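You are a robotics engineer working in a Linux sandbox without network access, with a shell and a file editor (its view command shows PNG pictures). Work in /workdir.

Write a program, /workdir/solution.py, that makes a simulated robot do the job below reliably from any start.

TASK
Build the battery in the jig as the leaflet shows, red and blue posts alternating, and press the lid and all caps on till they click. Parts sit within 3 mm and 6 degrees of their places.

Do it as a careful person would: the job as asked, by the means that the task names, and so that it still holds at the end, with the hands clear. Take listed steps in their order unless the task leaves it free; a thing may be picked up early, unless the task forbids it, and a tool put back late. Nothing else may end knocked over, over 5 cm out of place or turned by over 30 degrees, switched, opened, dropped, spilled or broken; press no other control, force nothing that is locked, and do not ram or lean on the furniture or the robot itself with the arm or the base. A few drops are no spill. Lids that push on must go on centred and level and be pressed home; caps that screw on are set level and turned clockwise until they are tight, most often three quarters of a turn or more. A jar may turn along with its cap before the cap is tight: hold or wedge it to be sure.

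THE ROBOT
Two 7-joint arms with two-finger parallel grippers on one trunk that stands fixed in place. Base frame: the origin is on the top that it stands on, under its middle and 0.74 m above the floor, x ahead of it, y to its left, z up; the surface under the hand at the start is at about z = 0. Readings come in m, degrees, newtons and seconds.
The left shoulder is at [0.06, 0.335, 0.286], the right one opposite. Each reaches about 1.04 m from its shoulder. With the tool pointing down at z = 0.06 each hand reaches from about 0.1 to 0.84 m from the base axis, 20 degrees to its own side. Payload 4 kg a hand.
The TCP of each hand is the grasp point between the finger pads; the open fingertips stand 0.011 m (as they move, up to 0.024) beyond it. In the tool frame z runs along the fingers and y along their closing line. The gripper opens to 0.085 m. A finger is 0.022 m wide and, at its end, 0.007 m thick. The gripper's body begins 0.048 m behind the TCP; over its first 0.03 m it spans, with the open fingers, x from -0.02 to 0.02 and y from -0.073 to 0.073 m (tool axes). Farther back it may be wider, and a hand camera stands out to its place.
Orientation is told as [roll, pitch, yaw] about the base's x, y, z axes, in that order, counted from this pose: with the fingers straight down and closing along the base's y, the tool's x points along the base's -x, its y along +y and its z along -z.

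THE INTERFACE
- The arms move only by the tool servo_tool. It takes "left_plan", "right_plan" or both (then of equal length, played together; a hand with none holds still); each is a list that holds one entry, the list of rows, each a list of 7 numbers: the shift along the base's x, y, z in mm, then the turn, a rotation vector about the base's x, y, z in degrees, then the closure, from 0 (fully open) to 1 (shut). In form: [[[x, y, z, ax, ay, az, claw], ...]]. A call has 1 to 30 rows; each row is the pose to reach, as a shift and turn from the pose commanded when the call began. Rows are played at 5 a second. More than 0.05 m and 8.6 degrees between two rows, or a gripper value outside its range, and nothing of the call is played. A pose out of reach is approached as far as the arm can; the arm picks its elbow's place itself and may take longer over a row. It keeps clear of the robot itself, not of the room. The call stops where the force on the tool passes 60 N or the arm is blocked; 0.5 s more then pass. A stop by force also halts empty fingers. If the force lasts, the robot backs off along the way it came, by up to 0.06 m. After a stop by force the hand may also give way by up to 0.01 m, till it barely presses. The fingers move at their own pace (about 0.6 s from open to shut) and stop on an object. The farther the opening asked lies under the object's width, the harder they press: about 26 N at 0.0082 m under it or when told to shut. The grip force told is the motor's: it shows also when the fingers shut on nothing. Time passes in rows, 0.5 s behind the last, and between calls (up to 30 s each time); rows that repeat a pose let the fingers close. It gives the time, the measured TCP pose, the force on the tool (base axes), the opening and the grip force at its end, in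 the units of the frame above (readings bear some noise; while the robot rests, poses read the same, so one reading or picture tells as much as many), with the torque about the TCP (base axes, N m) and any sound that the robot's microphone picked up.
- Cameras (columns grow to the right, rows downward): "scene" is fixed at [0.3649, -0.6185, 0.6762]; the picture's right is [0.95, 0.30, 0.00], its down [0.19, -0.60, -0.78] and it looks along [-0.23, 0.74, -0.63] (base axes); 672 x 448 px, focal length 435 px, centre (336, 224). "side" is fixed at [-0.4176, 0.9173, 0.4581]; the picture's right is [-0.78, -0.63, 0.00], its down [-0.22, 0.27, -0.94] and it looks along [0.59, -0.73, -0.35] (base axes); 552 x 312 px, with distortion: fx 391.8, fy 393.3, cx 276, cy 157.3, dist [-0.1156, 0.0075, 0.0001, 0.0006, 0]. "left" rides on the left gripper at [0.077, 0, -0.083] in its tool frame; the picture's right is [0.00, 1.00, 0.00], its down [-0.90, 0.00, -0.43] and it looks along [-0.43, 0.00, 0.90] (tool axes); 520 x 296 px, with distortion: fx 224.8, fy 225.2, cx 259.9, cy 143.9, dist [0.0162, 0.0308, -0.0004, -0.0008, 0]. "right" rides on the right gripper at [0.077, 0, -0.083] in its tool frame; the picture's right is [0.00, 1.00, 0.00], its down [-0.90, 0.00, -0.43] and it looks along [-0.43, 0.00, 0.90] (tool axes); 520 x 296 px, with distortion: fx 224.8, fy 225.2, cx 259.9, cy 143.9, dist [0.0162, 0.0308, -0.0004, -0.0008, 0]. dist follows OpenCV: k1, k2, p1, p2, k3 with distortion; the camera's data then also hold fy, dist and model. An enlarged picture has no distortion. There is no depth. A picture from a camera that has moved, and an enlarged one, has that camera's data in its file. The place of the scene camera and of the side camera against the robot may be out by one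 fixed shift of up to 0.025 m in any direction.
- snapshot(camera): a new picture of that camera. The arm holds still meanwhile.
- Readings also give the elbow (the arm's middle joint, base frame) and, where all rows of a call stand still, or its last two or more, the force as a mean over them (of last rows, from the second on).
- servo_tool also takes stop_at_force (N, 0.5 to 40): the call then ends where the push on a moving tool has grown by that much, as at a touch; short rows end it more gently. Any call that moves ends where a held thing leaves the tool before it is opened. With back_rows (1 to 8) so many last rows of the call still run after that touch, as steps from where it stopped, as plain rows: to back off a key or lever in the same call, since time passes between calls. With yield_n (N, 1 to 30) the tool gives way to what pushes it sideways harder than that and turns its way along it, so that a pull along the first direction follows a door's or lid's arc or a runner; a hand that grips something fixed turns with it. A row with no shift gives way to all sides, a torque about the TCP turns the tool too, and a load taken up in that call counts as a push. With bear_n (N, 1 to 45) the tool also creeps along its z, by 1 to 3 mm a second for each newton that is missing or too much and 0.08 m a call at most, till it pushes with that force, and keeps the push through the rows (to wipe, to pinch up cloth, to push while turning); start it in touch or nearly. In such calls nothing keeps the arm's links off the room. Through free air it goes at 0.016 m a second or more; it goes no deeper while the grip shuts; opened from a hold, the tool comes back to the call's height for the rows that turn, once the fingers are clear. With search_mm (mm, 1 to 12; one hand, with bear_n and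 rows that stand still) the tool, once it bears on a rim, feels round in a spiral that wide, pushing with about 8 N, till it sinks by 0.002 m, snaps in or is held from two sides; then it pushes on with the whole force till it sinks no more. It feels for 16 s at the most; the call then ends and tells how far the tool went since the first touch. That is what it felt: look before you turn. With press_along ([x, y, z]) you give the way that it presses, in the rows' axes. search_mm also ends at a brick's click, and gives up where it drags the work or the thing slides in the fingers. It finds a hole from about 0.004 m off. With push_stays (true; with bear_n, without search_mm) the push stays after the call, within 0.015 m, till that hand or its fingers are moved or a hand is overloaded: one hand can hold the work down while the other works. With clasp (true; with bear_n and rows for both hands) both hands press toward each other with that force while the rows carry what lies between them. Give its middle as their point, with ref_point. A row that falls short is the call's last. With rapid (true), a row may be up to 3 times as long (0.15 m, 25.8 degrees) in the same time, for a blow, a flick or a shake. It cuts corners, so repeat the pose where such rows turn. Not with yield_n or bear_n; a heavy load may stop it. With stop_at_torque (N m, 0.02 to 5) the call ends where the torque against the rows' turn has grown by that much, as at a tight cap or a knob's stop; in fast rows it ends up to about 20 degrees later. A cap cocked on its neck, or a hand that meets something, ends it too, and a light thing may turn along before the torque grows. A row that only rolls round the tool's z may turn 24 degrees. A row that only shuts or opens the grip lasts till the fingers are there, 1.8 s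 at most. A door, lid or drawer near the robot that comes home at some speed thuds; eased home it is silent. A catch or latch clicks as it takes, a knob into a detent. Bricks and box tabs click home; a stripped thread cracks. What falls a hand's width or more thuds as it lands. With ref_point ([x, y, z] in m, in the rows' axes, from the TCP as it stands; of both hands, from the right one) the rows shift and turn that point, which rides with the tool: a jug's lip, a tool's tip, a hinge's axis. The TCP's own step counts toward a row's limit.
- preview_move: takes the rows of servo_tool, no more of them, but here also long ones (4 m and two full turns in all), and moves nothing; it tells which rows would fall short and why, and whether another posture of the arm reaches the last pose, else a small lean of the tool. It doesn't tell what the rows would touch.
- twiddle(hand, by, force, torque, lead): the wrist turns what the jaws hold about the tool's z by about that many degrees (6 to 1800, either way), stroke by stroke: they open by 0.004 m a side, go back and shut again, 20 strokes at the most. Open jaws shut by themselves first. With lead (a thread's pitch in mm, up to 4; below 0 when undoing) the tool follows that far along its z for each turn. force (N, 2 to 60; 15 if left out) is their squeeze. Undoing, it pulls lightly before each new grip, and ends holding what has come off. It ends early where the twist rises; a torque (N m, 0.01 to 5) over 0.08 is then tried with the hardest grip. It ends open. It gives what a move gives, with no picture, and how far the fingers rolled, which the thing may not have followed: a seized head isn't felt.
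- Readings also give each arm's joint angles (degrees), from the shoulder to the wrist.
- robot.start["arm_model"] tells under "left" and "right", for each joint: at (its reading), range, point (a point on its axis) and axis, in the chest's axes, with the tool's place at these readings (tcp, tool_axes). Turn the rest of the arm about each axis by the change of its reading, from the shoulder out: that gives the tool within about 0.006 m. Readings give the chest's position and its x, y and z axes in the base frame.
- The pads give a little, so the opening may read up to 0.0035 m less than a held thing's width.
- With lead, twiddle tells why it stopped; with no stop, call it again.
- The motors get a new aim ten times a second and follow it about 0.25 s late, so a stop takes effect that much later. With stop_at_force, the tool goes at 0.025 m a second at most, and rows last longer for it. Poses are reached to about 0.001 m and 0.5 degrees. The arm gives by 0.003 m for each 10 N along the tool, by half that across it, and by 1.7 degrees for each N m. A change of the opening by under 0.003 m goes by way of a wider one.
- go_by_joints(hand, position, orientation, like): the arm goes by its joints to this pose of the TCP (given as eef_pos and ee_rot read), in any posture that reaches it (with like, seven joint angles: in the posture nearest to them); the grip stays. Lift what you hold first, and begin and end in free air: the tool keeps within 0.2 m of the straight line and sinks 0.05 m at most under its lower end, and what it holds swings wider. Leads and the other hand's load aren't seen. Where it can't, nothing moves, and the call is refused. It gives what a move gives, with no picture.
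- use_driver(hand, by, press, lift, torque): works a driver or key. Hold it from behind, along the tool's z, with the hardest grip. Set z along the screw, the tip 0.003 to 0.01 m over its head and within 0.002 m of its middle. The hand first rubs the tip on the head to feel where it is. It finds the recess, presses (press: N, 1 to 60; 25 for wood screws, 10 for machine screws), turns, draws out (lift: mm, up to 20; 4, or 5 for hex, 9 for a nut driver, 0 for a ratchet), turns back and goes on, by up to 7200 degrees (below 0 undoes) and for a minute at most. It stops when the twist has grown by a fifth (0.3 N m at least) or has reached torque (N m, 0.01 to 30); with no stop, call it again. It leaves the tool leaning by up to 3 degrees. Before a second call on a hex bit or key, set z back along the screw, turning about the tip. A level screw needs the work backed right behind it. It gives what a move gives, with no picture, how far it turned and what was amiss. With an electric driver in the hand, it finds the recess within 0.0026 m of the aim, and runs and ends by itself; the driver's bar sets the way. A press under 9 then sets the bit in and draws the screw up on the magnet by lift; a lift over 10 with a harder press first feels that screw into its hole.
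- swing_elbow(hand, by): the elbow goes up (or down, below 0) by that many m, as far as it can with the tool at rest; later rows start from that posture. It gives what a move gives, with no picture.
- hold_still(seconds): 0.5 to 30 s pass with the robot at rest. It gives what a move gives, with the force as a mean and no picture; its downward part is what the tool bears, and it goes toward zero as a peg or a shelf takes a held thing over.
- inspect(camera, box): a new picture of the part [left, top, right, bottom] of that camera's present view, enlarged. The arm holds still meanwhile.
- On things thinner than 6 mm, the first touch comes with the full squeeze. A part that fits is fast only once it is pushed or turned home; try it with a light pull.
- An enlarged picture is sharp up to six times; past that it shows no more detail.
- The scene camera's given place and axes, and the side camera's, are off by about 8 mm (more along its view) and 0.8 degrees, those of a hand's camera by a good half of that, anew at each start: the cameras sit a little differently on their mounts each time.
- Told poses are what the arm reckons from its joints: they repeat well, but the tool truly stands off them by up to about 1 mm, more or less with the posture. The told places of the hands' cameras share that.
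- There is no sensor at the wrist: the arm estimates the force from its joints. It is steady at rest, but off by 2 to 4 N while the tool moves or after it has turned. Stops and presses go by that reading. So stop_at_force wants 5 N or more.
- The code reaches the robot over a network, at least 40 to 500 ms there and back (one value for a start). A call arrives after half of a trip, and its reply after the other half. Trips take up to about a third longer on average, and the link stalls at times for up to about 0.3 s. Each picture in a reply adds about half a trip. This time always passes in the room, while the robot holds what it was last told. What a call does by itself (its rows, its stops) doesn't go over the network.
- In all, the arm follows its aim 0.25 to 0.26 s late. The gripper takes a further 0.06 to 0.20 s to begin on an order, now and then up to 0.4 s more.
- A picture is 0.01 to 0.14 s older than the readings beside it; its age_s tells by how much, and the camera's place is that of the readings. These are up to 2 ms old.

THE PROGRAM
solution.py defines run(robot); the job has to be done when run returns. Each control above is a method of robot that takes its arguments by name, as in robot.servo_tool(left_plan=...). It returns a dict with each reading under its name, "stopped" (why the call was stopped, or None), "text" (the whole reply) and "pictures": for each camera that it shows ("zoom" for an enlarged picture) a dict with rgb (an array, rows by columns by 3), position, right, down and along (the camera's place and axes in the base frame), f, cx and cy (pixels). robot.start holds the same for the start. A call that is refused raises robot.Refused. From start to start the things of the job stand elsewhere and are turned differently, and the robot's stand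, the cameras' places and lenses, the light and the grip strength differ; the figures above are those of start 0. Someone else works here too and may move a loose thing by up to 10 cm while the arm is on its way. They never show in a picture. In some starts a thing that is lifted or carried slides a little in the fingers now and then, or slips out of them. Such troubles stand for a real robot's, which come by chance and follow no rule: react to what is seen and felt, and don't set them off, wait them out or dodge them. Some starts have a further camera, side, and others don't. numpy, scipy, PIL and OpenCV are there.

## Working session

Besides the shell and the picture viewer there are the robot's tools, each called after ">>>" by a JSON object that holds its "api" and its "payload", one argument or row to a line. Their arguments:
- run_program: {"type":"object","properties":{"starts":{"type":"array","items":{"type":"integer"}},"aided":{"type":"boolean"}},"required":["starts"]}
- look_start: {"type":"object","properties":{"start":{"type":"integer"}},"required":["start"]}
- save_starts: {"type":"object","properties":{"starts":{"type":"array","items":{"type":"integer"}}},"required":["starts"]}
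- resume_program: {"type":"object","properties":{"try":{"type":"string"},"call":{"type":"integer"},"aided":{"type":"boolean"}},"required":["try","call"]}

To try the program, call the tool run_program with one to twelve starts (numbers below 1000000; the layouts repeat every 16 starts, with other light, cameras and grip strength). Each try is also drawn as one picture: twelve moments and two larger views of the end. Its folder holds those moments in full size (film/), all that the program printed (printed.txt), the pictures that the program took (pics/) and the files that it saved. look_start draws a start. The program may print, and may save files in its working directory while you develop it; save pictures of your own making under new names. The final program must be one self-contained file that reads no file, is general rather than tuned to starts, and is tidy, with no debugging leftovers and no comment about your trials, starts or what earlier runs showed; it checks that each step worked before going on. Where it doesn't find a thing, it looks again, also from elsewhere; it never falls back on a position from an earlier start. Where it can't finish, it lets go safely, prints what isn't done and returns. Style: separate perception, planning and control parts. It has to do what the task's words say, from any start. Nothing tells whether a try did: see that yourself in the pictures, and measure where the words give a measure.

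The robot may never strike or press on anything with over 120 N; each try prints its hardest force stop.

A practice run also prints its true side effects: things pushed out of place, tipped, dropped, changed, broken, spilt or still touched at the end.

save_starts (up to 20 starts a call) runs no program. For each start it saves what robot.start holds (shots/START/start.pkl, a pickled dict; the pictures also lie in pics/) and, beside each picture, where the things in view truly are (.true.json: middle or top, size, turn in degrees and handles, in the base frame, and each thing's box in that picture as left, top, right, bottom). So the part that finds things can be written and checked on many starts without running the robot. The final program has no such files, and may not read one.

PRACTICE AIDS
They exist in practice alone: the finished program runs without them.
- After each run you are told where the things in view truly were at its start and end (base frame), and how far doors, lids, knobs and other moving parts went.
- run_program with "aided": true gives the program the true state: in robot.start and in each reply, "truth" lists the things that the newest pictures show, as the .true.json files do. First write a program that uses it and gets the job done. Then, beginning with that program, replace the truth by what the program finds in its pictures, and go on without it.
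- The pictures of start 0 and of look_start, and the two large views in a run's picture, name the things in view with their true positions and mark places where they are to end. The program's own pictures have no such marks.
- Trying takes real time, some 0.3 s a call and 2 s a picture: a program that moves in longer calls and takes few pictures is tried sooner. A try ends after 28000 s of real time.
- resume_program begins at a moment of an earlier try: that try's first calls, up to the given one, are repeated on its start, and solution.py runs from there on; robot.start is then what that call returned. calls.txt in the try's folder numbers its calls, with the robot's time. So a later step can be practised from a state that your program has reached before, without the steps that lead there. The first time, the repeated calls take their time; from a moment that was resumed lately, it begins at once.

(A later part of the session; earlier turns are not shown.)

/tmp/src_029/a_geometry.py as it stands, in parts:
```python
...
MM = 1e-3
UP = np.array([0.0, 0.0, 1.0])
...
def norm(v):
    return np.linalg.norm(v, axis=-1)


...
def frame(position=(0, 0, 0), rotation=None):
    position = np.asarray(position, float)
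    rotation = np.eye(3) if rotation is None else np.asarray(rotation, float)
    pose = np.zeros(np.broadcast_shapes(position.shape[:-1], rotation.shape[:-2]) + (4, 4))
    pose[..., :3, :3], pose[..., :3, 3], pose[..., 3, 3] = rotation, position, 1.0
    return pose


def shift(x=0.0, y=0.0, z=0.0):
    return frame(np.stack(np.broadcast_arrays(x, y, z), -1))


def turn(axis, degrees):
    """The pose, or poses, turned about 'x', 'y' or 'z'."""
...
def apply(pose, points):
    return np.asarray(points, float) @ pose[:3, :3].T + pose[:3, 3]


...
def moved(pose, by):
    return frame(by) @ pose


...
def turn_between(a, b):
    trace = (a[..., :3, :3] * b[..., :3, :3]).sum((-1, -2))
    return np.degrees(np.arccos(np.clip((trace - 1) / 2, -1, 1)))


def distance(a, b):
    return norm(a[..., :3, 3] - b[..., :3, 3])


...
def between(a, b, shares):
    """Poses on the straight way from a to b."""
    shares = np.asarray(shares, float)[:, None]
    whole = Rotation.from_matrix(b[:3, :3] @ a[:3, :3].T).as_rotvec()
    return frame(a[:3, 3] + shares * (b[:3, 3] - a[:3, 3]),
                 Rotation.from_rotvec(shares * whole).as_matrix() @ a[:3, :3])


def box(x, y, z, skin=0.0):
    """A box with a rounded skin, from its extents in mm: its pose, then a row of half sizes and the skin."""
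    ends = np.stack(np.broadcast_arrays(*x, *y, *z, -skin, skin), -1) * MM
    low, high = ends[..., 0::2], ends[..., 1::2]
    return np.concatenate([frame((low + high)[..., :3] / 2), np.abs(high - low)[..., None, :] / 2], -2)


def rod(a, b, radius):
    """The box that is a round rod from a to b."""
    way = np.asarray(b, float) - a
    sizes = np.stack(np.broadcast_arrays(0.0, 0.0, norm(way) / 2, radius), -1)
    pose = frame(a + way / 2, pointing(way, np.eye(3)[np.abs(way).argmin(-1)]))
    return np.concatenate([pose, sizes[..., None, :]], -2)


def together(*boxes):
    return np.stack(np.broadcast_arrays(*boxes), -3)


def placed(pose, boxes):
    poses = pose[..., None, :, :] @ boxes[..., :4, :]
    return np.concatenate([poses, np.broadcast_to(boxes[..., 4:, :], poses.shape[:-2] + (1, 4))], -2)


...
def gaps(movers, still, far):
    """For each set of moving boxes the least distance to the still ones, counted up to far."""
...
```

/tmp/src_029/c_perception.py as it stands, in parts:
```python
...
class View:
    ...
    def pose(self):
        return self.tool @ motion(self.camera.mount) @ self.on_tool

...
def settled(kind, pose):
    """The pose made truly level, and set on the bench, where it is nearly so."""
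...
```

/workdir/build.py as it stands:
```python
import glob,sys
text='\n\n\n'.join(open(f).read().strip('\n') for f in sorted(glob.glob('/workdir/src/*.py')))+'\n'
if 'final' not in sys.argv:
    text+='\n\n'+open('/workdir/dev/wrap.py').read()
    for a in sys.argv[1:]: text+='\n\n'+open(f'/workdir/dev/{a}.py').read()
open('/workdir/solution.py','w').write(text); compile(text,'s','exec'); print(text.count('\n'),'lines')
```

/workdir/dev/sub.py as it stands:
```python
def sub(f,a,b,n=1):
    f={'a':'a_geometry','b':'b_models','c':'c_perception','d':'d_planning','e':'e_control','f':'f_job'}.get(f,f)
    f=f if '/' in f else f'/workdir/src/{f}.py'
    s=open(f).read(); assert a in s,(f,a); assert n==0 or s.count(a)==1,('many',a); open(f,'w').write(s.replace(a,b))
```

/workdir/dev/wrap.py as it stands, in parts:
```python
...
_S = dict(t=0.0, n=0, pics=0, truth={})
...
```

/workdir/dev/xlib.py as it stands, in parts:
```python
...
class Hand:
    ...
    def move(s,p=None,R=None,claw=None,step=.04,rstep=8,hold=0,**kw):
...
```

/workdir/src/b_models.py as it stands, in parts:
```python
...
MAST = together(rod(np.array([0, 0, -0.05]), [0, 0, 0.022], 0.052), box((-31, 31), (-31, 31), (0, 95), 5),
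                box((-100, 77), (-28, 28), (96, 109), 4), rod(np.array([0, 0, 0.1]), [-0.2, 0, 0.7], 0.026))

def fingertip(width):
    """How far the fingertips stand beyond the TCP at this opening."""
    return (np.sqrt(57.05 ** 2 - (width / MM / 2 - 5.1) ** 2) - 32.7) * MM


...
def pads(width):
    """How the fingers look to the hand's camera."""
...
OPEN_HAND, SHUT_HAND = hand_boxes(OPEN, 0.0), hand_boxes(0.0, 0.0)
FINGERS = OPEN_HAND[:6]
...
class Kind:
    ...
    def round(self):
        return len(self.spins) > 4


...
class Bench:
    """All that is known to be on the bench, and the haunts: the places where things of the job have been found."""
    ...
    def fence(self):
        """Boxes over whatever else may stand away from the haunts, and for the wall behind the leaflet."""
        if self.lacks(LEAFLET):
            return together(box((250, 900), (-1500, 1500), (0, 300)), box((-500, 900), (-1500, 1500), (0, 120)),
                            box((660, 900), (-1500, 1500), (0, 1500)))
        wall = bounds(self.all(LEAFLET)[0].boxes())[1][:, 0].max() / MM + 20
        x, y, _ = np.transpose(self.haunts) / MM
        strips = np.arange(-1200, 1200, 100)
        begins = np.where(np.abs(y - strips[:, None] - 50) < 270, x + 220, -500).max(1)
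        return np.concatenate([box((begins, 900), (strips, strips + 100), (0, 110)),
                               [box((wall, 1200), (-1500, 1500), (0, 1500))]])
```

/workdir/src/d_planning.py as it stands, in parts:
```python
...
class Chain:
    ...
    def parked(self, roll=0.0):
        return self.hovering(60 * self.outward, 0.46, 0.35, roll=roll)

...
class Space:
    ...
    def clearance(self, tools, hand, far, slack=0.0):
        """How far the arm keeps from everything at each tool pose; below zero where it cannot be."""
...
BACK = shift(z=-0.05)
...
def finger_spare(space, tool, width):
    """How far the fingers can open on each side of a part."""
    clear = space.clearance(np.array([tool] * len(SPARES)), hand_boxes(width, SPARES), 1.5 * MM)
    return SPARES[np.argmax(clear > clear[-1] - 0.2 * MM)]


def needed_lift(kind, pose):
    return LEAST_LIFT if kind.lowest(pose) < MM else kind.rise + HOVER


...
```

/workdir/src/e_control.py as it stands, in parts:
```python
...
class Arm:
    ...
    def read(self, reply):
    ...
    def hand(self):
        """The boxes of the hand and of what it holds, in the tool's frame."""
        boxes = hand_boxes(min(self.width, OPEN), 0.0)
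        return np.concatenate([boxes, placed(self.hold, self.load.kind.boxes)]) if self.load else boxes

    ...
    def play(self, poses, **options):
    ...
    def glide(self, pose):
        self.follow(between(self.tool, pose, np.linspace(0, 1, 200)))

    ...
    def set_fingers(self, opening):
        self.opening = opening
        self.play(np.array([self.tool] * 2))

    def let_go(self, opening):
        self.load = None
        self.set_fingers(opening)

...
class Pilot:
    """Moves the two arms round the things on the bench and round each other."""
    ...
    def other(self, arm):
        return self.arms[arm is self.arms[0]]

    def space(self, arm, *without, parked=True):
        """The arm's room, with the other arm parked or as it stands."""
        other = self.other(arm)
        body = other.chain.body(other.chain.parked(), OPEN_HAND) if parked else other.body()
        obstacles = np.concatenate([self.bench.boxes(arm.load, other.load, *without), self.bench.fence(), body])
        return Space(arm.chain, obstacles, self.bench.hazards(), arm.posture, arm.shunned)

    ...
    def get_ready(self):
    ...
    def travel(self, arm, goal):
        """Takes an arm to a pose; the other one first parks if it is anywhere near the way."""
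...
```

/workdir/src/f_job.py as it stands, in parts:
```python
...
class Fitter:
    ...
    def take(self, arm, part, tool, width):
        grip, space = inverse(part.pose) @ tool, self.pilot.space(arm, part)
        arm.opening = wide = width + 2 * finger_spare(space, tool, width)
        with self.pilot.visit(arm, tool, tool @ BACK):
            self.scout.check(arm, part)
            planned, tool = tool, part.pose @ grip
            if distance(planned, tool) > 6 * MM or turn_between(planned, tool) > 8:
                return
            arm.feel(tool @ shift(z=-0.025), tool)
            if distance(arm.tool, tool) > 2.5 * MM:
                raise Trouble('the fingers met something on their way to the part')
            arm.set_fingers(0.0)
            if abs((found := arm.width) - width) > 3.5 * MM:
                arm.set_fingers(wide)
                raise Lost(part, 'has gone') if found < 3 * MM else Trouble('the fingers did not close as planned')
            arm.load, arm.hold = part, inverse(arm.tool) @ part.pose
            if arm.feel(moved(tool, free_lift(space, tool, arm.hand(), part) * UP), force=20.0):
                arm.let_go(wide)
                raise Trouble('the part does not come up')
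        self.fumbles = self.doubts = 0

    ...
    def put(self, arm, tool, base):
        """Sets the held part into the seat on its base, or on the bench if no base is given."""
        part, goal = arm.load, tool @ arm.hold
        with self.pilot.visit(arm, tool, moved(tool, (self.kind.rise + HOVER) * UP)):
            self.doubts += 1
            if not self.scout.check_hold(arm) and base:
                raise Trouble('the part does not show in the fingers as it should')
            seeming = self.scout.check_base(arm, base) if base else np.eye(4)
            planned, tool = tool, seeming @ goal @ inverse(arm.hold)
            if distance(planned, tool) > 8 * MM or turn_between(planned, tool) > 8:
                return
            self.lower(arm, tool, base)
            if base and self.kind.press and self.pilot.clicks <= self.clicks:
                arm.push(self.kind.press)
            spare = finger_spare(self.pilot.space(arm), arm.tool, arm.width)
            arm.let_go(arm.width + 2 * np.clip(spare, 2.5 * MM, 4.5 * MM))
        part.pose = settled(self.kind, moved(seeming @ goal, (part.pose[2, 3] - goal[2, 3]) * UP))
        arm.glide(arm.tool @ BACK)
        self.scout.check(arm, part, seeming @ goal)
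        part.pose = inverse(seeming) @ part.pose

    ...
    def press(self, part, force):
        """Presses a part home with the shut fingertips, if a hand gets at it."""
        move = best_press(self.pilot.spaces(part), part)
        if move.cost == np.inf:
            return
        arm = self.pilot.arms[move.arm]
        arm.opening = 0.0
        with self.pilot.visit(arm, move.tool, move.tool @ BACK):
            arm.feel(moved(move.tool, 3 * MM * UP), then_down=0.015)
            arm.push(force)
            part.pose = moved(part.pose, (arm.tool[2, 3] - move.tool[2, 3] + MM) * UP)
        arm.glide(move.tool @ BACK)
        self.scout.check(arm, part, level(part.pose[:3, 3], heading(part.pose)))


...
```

```bash
cd /workdir && cat > /tmp/e4.py <<'EOF'
exec(open('dev/sub.py').read())
sub('b','''rod(np.array([0, 0, 0.1]), [-0.2, 0, 0.7], 0.026))''','''rod(np.array([0, 0, 0.1]), [-0.267, 0, 0.9], 0.026))''')
sub('b','''        """Boxes over whatever else may stand away from the haunts, and for the wall behind the leaflet."""''',
'''        """Boxes over whatever else may stand away from the haunts: on the bench, behind the leaflet and overhead."""''')
sub('b','''        return np.concatenate([box((begins, 900), (strips, strips + 100), (0, 110)),
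                               [box((wall, 1200), (-1500, 1500), (0, 1500))]])''','''        around = together(box((wall, 1200), (-1500, 1500), (0, 900)), box((-1200, -600), (-1500, 1500), (0, 900)),
                          box((-1200, 1200), (-1500, 1500), (900, 1500)))
        return np.concatenate([box((begins, 900), (strips, strips + 100), (0, 110)), around])''')
sub('e','''        other = self.other(arm)
        body = other.chain.body(other.chain.parked(), OPEN_HAND) if parked else other.body()
''','''        other = self.other(arm)
        berth = other.chain.parked()
        body = other.chain.body(berth, OPEN_HAND) if parked and distance(other.tool, berth) > 0.01 else other.body()
''')
sub('d','''def needed_lift(kind, pose):
''','''def slight_change(space, planned, tool):
    """Whether a corrected tool pose is near the planned one and still leaves room for the wrist."""
    room = space.clearance(np.array([tool, tool @ BACK]), OPEN_HAND[len(FINGERS):], MM, -5)
    return distance(planned, tool) < 7 * MM and turn_between(planned, tool) < 8 and room.min() > -4 * MM


def needed_lift(kind, pose):
''')
sub('f','''            if distance(planned, tool) > 6 * MM or turn_between(planned, tool) > 8:
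''','''            if not slight_change(space, planned, tool):
''')
sub('f','''            if distance(planned, tool) > 8 * MM or turn_between(planned, tool) > 8:
''','''            if not slight_change(space, planned, tool):
''')
sub('f','''        part, goal = arm.load, tool @ arm.hold
''','''        part, goal, space = arm.load, tool @ arm.hold, self.pilot.space(arm)
''')
sub('f','''            spare = finger_spare(self.pilot.space(arm), arm.tool, arm.width)
            arm.let_go(arm.width + 2 * np.clip(spare, 2.5 * MM, 4.5 * MM))
        part.pose = settled(self.kind, moved(seeming @ goal, (part.pose[2, 3] - goal[2, 3]) * UP))
        arm.glide(arm.tool @ BACK)
''','''            arm.let_go(arm.width + 2 * np.clip(finger_spare(space, arm.tool, arm.width), 2.5 * MM, 4.5 * MM))
            part.pose = settled(self.kind, moved(seeming @ goal, (part.pose[2, 3] - goal[2, 3]) * UP))
            arm.glide(arm.tool @ BACK)
''')
sub('f','''            part.pose = moved(part.pose, (arm.tool[2, 3] - move.tool[2, 3] + MM) * UP)
        arm.glide(move.tool @ BACK)
''','''            part.pose = moved(part.pose, (arm.tool[2, 3] - move.tool[2, 3] + MM) * UP)
            arm.glide(move.tool @ BACK)
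''')
EOF
python3 /tmp/e4.py; sed -n '/^VENT = /,/^PARTS/p' src/b_models.py; grep -n "pinches=\[Pinch(level" -A5 src/b_models.py | head -8; cat > dev/limit.py <<'EOF'
def run(robot):
    _S['log'] = open('log.txt', 'w', buffering=1)
    pilot = Pilot(robot, Bench()); pilot.get_ready()
    pilot.bench.fence = lambda: together(box((400, 900), (-1500, 1500), (0, 300)))
    for arm, col in ((pilot.arms[1], pilot.arms[1]),):
        for az, lean, roll, width, z in ((-90, 30, 0, 0.0, 0.035), (-90, 45, 0, 0.0, 0.035), (-90, 60, 90, 0.0, 0.05), (-90, 30, 0, 0.03, 0.035), (-90, 30, 0, 0.018, 0.012), (-120, 40, 0, 0.0, 0.012)):
            def at(r):
                return frame(col.chain.shoulder * [1, 1, 0]) @ turn('z', az) @ shift(r, 0, z) @ turn('y', lean) @ turn('x', 180) @ turn('z', roll) @ shift(z=-fingertip(width))
            arm.opening = width
            try: pilot.travel(arm, at(0.1))
            except Trouble as t: print(t); continue
            arm.glide(at(0.08))
            rep = arm.play(np.array([at(r) for r in np.linspace(0.079, 0.05, 30)]), stop_at_force=8)
            tip = apply(arm.tool, [0, 0, fingertip(arm.width)]) - col.chain.shoulder * [1, 1, 0]
            V = apply(arm.tool, np.concatenate([s.vertices for s in pads(arm.width).solids[::2]])) - col.chain.shoulder * [1, 1, 0]
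            H = placed(arm.tool, arm.hand()); G = np.array([gaps(H[None, i:i + 1], col.chain.column, 0.1)[0] for i in range(len(H))])
            print(az, lean, roll, width, 'tip r', round(norm(tip[:2]) * 1e3, 1), 'pad r', round(norm(V[:, :2]).min() * 1e3, 1), (G * 1e3).round(), rep['stopped'], [l[50:130] for l in rep['text'].split('\n') if 'reach' in l])
            if width: arm.set_fingers(0.0); print('  closed', arm.width, arm.force)
            rep = arm.play(np.array([moved(arm.tool, -d * UP) for d in (0.001, 0.002, 0.003)])); print('  down', 'reach' in rep['text'], end='')
            rep = arm.play(between(arm.tool, at(0.1), np.linspace(0.1, 1, 10))); print('  out', 'reach' in rep['text'])
    print(pilot.arms[1].chain.shoulder)
EOF
python3 build.py limit
```

```text
149:    pinches=[Pinch(level([0, 0, 79.5 * MM], 90), 52.6 * MM, (1, 5.2)),
150-             Pinch(shift(z=50 * MM), 20.2 * MM, (11, 12), 1), Pinch(level([0, 0, 40 * MM], 90), 78 * MM, (8, 12), 6)],
151-    rests=[np.eye(4), *turn('x', [90, -90]), *turn('y', [90, -90])], rise=0.076)
152-
153-LINK = Kind(
154-    'cell link',
--
171:    pinches=[Pinch(level(np.array([VENT_X, 0, 33]) * MM, 90), 27.6 * MM, (10, 5.8))],
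2320 lines
```

>>> {"api": "run_program", "payload": {
  "starts": [0],
  "aided": true
}}

```text
start 0: the program ran to its end; ended at 103 s after 41 calls; force stops 0; side effects: none; picture: runs/030_start0/film.png
truly, at the start (base frame, m): plate group middle [0.17, 0.61, 0.05], turned -90.0 degrees; plate group middle [0.17, 0.562, 0.05], turned -90.0 degrees; plate group middle [0.17, 0.514, 0.05], turned -90.0 degrees; plate group middle [0.17, 0.466, 0.05], turned -90.0 degrees; plate group middle [0.17, 0.418, 0.05], turned -90.0 degrees; plate group middle [0.17, 0.37, 0.05], turned -90.0 degrees; cell link middle [0.304, 0.122, 0.005], turned 37.0 degrees; cell link middle [0.307, -0.021, 0.005], turned -125.0 degrees; cell link middle [0.047, 0.212, 0.005], turned -150.0 degrees; cell link middle [0.05, 0.097, 0.005], turned -166.0 degrees; cell link middle [0.166, 0.032, 0.017], turned 108.0 degrees; battery lid middle [0.314, -0.179, 0.02], turned -76.0 degrees; vent cap middle [0.008, 0.154, 0.011], turned 88.0 degrees; vent cap middle [0.161, -0.302, 0.011], turned 94.0 degrees; vent cap middle [-0.008, -0.127, 0.011], turned 141.0 degrees; vent cap middle [0.366, 0.043, 0.011], turned 80.0 degrees
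truly, at the end (base frame, m): plate group middle [0.17, 0.61, 0.05], turned -90.0 degrees; plate group middle [0.17, 0.562, 0.05], turned -90.0 degrees; plate group middle [0.17, 0.514, 0.05], turned -90.0 degrees; plate group middle [0.17, 0.466, 0.05], turned -90.0 degrees; plate group middle [0.17, 0.418, 0.05], turned -90.0 degrees; plate group middle [0.17, 0.37, 0.05], turned -90.0 degrees; cell link middle [0.304, 0.122, 0.005], turned 37.0 degrees; cell link middle [0.307, -0.021, 0.005], turned -125.0 degrees; cell link middle [0.047, 0.212, 0.005], turned -150.0 degrees; cell link middle [0.05, 0.097, 0.005], turned -166.0 degrees; cell link middle [0.166, 0.032, 0.017], turned 108.0 degrees; battery lid middle [0.314, -0.179, 0.02], turned -76.0 degrees; vent cap middle [0.008, 0.154, 0.011], turned 88.0 degrees; vent cap middle [0.161, -0.302, 0.011], turned 94.0 degrees; vent cap middle [-0.008, -0.127, 0.011], turned 141.0 degrees; vent cap middle [0.366, 0.043, 0.011], turned 80.0 degrees
-90 30 0 0.0 tip r 67.2 pad r 59.4 [  7.  10.  20.   7.  10.  20.  26.  34.  19.  96. 100.  48. 100.] None ["arm can: row 16 (row 16: the arm would meet the robot's body; short by 0.003 m a"]
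  down False  out False
-90 45 0 0.0 tip r 65.7 pad r 59.8 [  7.  12.  30.   7.  12.  30.  39.  51.  48. 100. 100.  76. 100.] None ["arm can: row 18 (row 18: the arm would meet the robot's body; short by 0.003 m a"]
  down False  out False
-90 60 90 0.0 tip r 59.6 pad r 56.6 [  9.  14.  44.   5.   8.  28.  31.  36.  94.  92. 100.  93. 100.] None ["arm can: row 24 (row 24: the arm would meet the robot's body; short by 0.003 m a"]
  down False  out False
-90 30 0 0.03 tip r 65.6 pad r 59.7 [  7.  10.  21.   7.  10.  21.  24.  32.  18.  94. 100.  47. 100.] None ["arm can: row 17 (row 17: the arm would meet the robot's body; short by 0.003 m a"]
  closed 0.0 [1.5, -0.7, 0.5]
  down False  out False
-90 30 0 0.018 tip r 65.9 pad r 58.7 [  6.   9.  20.   7.  10.  20.  25.  33.  19.  95. 100.  48. 100.] None ['arm can: row 17 (row 17: joint 4 at its end (1 is at the shoulder); short by 0.0']
  closed 0.0 [-0.1, -2.3, 1.1]
  down False  out False
-120 40 0 0.0 tip r 51.2 pad r 44.7 [ -8.  -4.  13.  -8.  -6.  -1.  -3.   8.  25.  76. 100.  53. 100.] None []
  down False  out False
[ 0.0601 -0.3299  0.2858]
```

```bash
cd /workdir && python3 - <<'EOF'
s=open('dev/limit.py').read()
a=s.index('((-90, 30, 0, 0.0, 0.035)'); b=s.index(':\n            def at')
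s=s[:a]+'[(az, 45, 0, 0.0, z) for az in (-30, -90, -120) for z in (0.011, 0.018, 0.025, 0.035)] + [(-90, 60, 90, 0.0, 0.025), (-60, 45, 0, 0.026, 0.011)]'+s[b:]
s=s.replace("(G * 1e3).round(), ","(G * 1e3).round()[:3], ").replace("l[50:130]","l[66:130]").replace("for d in (0.001, 0.002, 0.003)","for d in (-0.005, -0.01, -0.02)").replace("'  down'","'  up'")
s=s.replace("if 'reach' in l])","if 'reach' in l], arm.force, end='')")
open('dev/limit.py','w').write(s)
EOF
python3 build.py limit
```

```text
2320 lines
```

>>> {"api": "run_program", "payload": {
  "starts": [0],
  "aided": true
}}

```text
start 0: the program ran to its end; ended at 190 s after 80 calls; force stops 0; side effects: none; picture: runs/031_start0/film.png
truly, at the start (base frame, m): plate group middle [0.17, 0.61, 0.05], turned -90.0 degrees; plate group middle [0.17, 0.562, 0.05], turned -90.0 degrees; plate group middle [0.17, 0.514, 0.05], turned -90.0 degrees; plate group middle [0.17, 0.466, 0.05], turned -90.0 degrees; plate group middle [0.17, 0.418, 0.05], turned -90.0 degrees; plate group middle [0.17, 0.37, 0.05], turned -90.0 degrees; cell link middle [0.304, 0.122, 0.005], turned 37.0 degrees; cell link middle [0.307, -0.021, 0.005], turned -125.0 degrees; cell link middle [0.047, 0.212, 0.005], turned -150.0 degrees; cell link middle [0.05, 0.097, 0.005], turned -166.0 degrees; cell link middle [0.166, 0.032, 0.017], turned 108.0 degrees; battery lid middle [0.314, -0.179, 0.02], turned -76.0 degrees; vent cap middle [0.008, 0.154, 0.011], turned 88.0 degrees; vent cap middle [0.161, -0.302, 0.011], turned 94.0 degrees; vent cap middle [-0.008, -0.127, 0.011], turned 141.0 degrees; vent cap middle [0.366, 0.043, 0.011], turned 80.0 degrees
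truly, at the end (base frame, m): plate group middle [0.17, 0.61, 0.05], turned -90.0 degrees; plate group middle [0.17, 0.562, 0.05], turned -90.0 degrees; plate group middle [0.17, 0.514, 0.05], turned -90.0 degrees; plate group middle [0.17, 0.466, 0.05], turned -90.0 degrees; plate group middle [0.17, 0.418, 0.05], turned -90.0 degrees; plate group middle [0.17, 0.37, 0.05], turned -90.0 degrees; cell link middle [0.304, 0.122, 0.005], turned 37.0 degrees; cell link middle [0.307, -0.021, 0.005], turned -125.0 degrees; cell link middle [0.047, 0.212, 0.005], turned -150.0 degrees; cell link middle [0.05, 0.097, 0.005], turned -166.0 degrees; cell link middle [0.166, 0.032, 0.017], turned 108.0 degrees; battery lid middle [0.314, -0.179, 0.02], turned -76.0 degrees; vent cap middle [0.008, 0.154, 0.011], turned 88.0 degrees; vent cap middle [0.161, -0.302, 0.011], turned 94.0 degrees; vent cap middle [-0.008, -0.127, 0.011], turned 141.0 degrees; vent cap middle [0.366, 0.043, 0.011], turned 80.0 degrees
-30 45 0 0.0 tip r 53.0 pad r 47.2 [-5. -1. 18.] None ["(row 30: the arm would meet the robot's body; short by 0.003 m a"] [-1.8, -0.4, -0.4]  up True  out False
-30 45 0 0.0 tip r 58.8 pad r 52.9 [ 0.  5. 24.] None ["(row 24: the arm would meet the robot's body; short by 0.003 m a"] [-0.5, -1.4, -1.3]  up True  out False
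-30 45 0 0.0 tip r 66.8 pad r 60.8 [ 8. 13. 32.] None ["(row 18: the arm would meet the robot's body; short by 0.004 m a"] [0.9, -2.0, -1.1]  up True  out False
-30 45 0 0.0 tip r 67.1 pad r 61.2 [ 9. 13. 32.] None ["(row 17: the arm would meet the robot's body; short by 0.004 m a"] [-0.3, -1.1, 1.1]  up True  out False
-90 45 0 0.0 tip r 50.5 pad r 44.6 [-8. -3. 16.] None [] [-1.3, -1.7, -1.8]  up True  out False
-90 45 0 0.0 tip r 57.9 pad r 52.0 [-1.  4. 23.] None ["(row 26: the arm would meet the robot's body; short by 0.004 m a"] [0.2, 0.4, -1.1]  up True  out False
-90 45 0 0.0 tip r 64.9 pad r 59.0 [ 7. 11. 30.] None ["(row 19: the arm would meet the robot's body; short by 0.004 m a"] [0.2, -1.7, -0.2]  up True  out False
-90 45 0 0.0 tip r 65.2 pad r 59.3 [ 7. 11. 30.] None ["(row 18: the arm would meet the robot's body; short by 0.003 m a"] [0.2, -0.8, -0.9]  up True  out False
-120 45 0 0.0 tip r 49.8 pad r 43.9 [-9. -4. 15.] None [] [-3.1, 1.1, 0.8]  up True  out False
-120 45 0 0.0 tip r 55.1 pad r 49.2 [-3.  1. 20.] None ["(row 29: the arm would meet the robot's body; short by 0.004 m a"] [-1.4, 1.0, -0.6]  up True  out False
-120 45 0 0.0 tip r 62.5 pad r 56.6 [ 4.  9. 28.] None ["(row 22: the arm would meet the robot's body; short by 0.004 m a"] [1.9, -0.6, 0.3]  up True  out False
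-120 45 0 0.0 tip r 62.7 pad r 56.9 [ 4.  9. 28.] None ["(row 21: the arm would meet the robot's body; short by 0.004 m a"] [1.9, -1.0, -0.8]  up True  out False
-90 60 90 0.0 tip r 57.5 pad r 54.5 [ 7. 12. 42.] None ["(row 26: the arm would meet the robot's body; short by 0.004 m a"] [1.5, -0.5, 0.6]  up True  out False
-60 45 0 0.026 tip r 50.6 pad r 46.4 [-6. -2. 17.] None [] [-0.4, -1.4, -2.8]  closed 0.0 [-0.3, -1.8, -2.5]
  up True  out False
[ 0.0601 -0.3299  0.2858]
```

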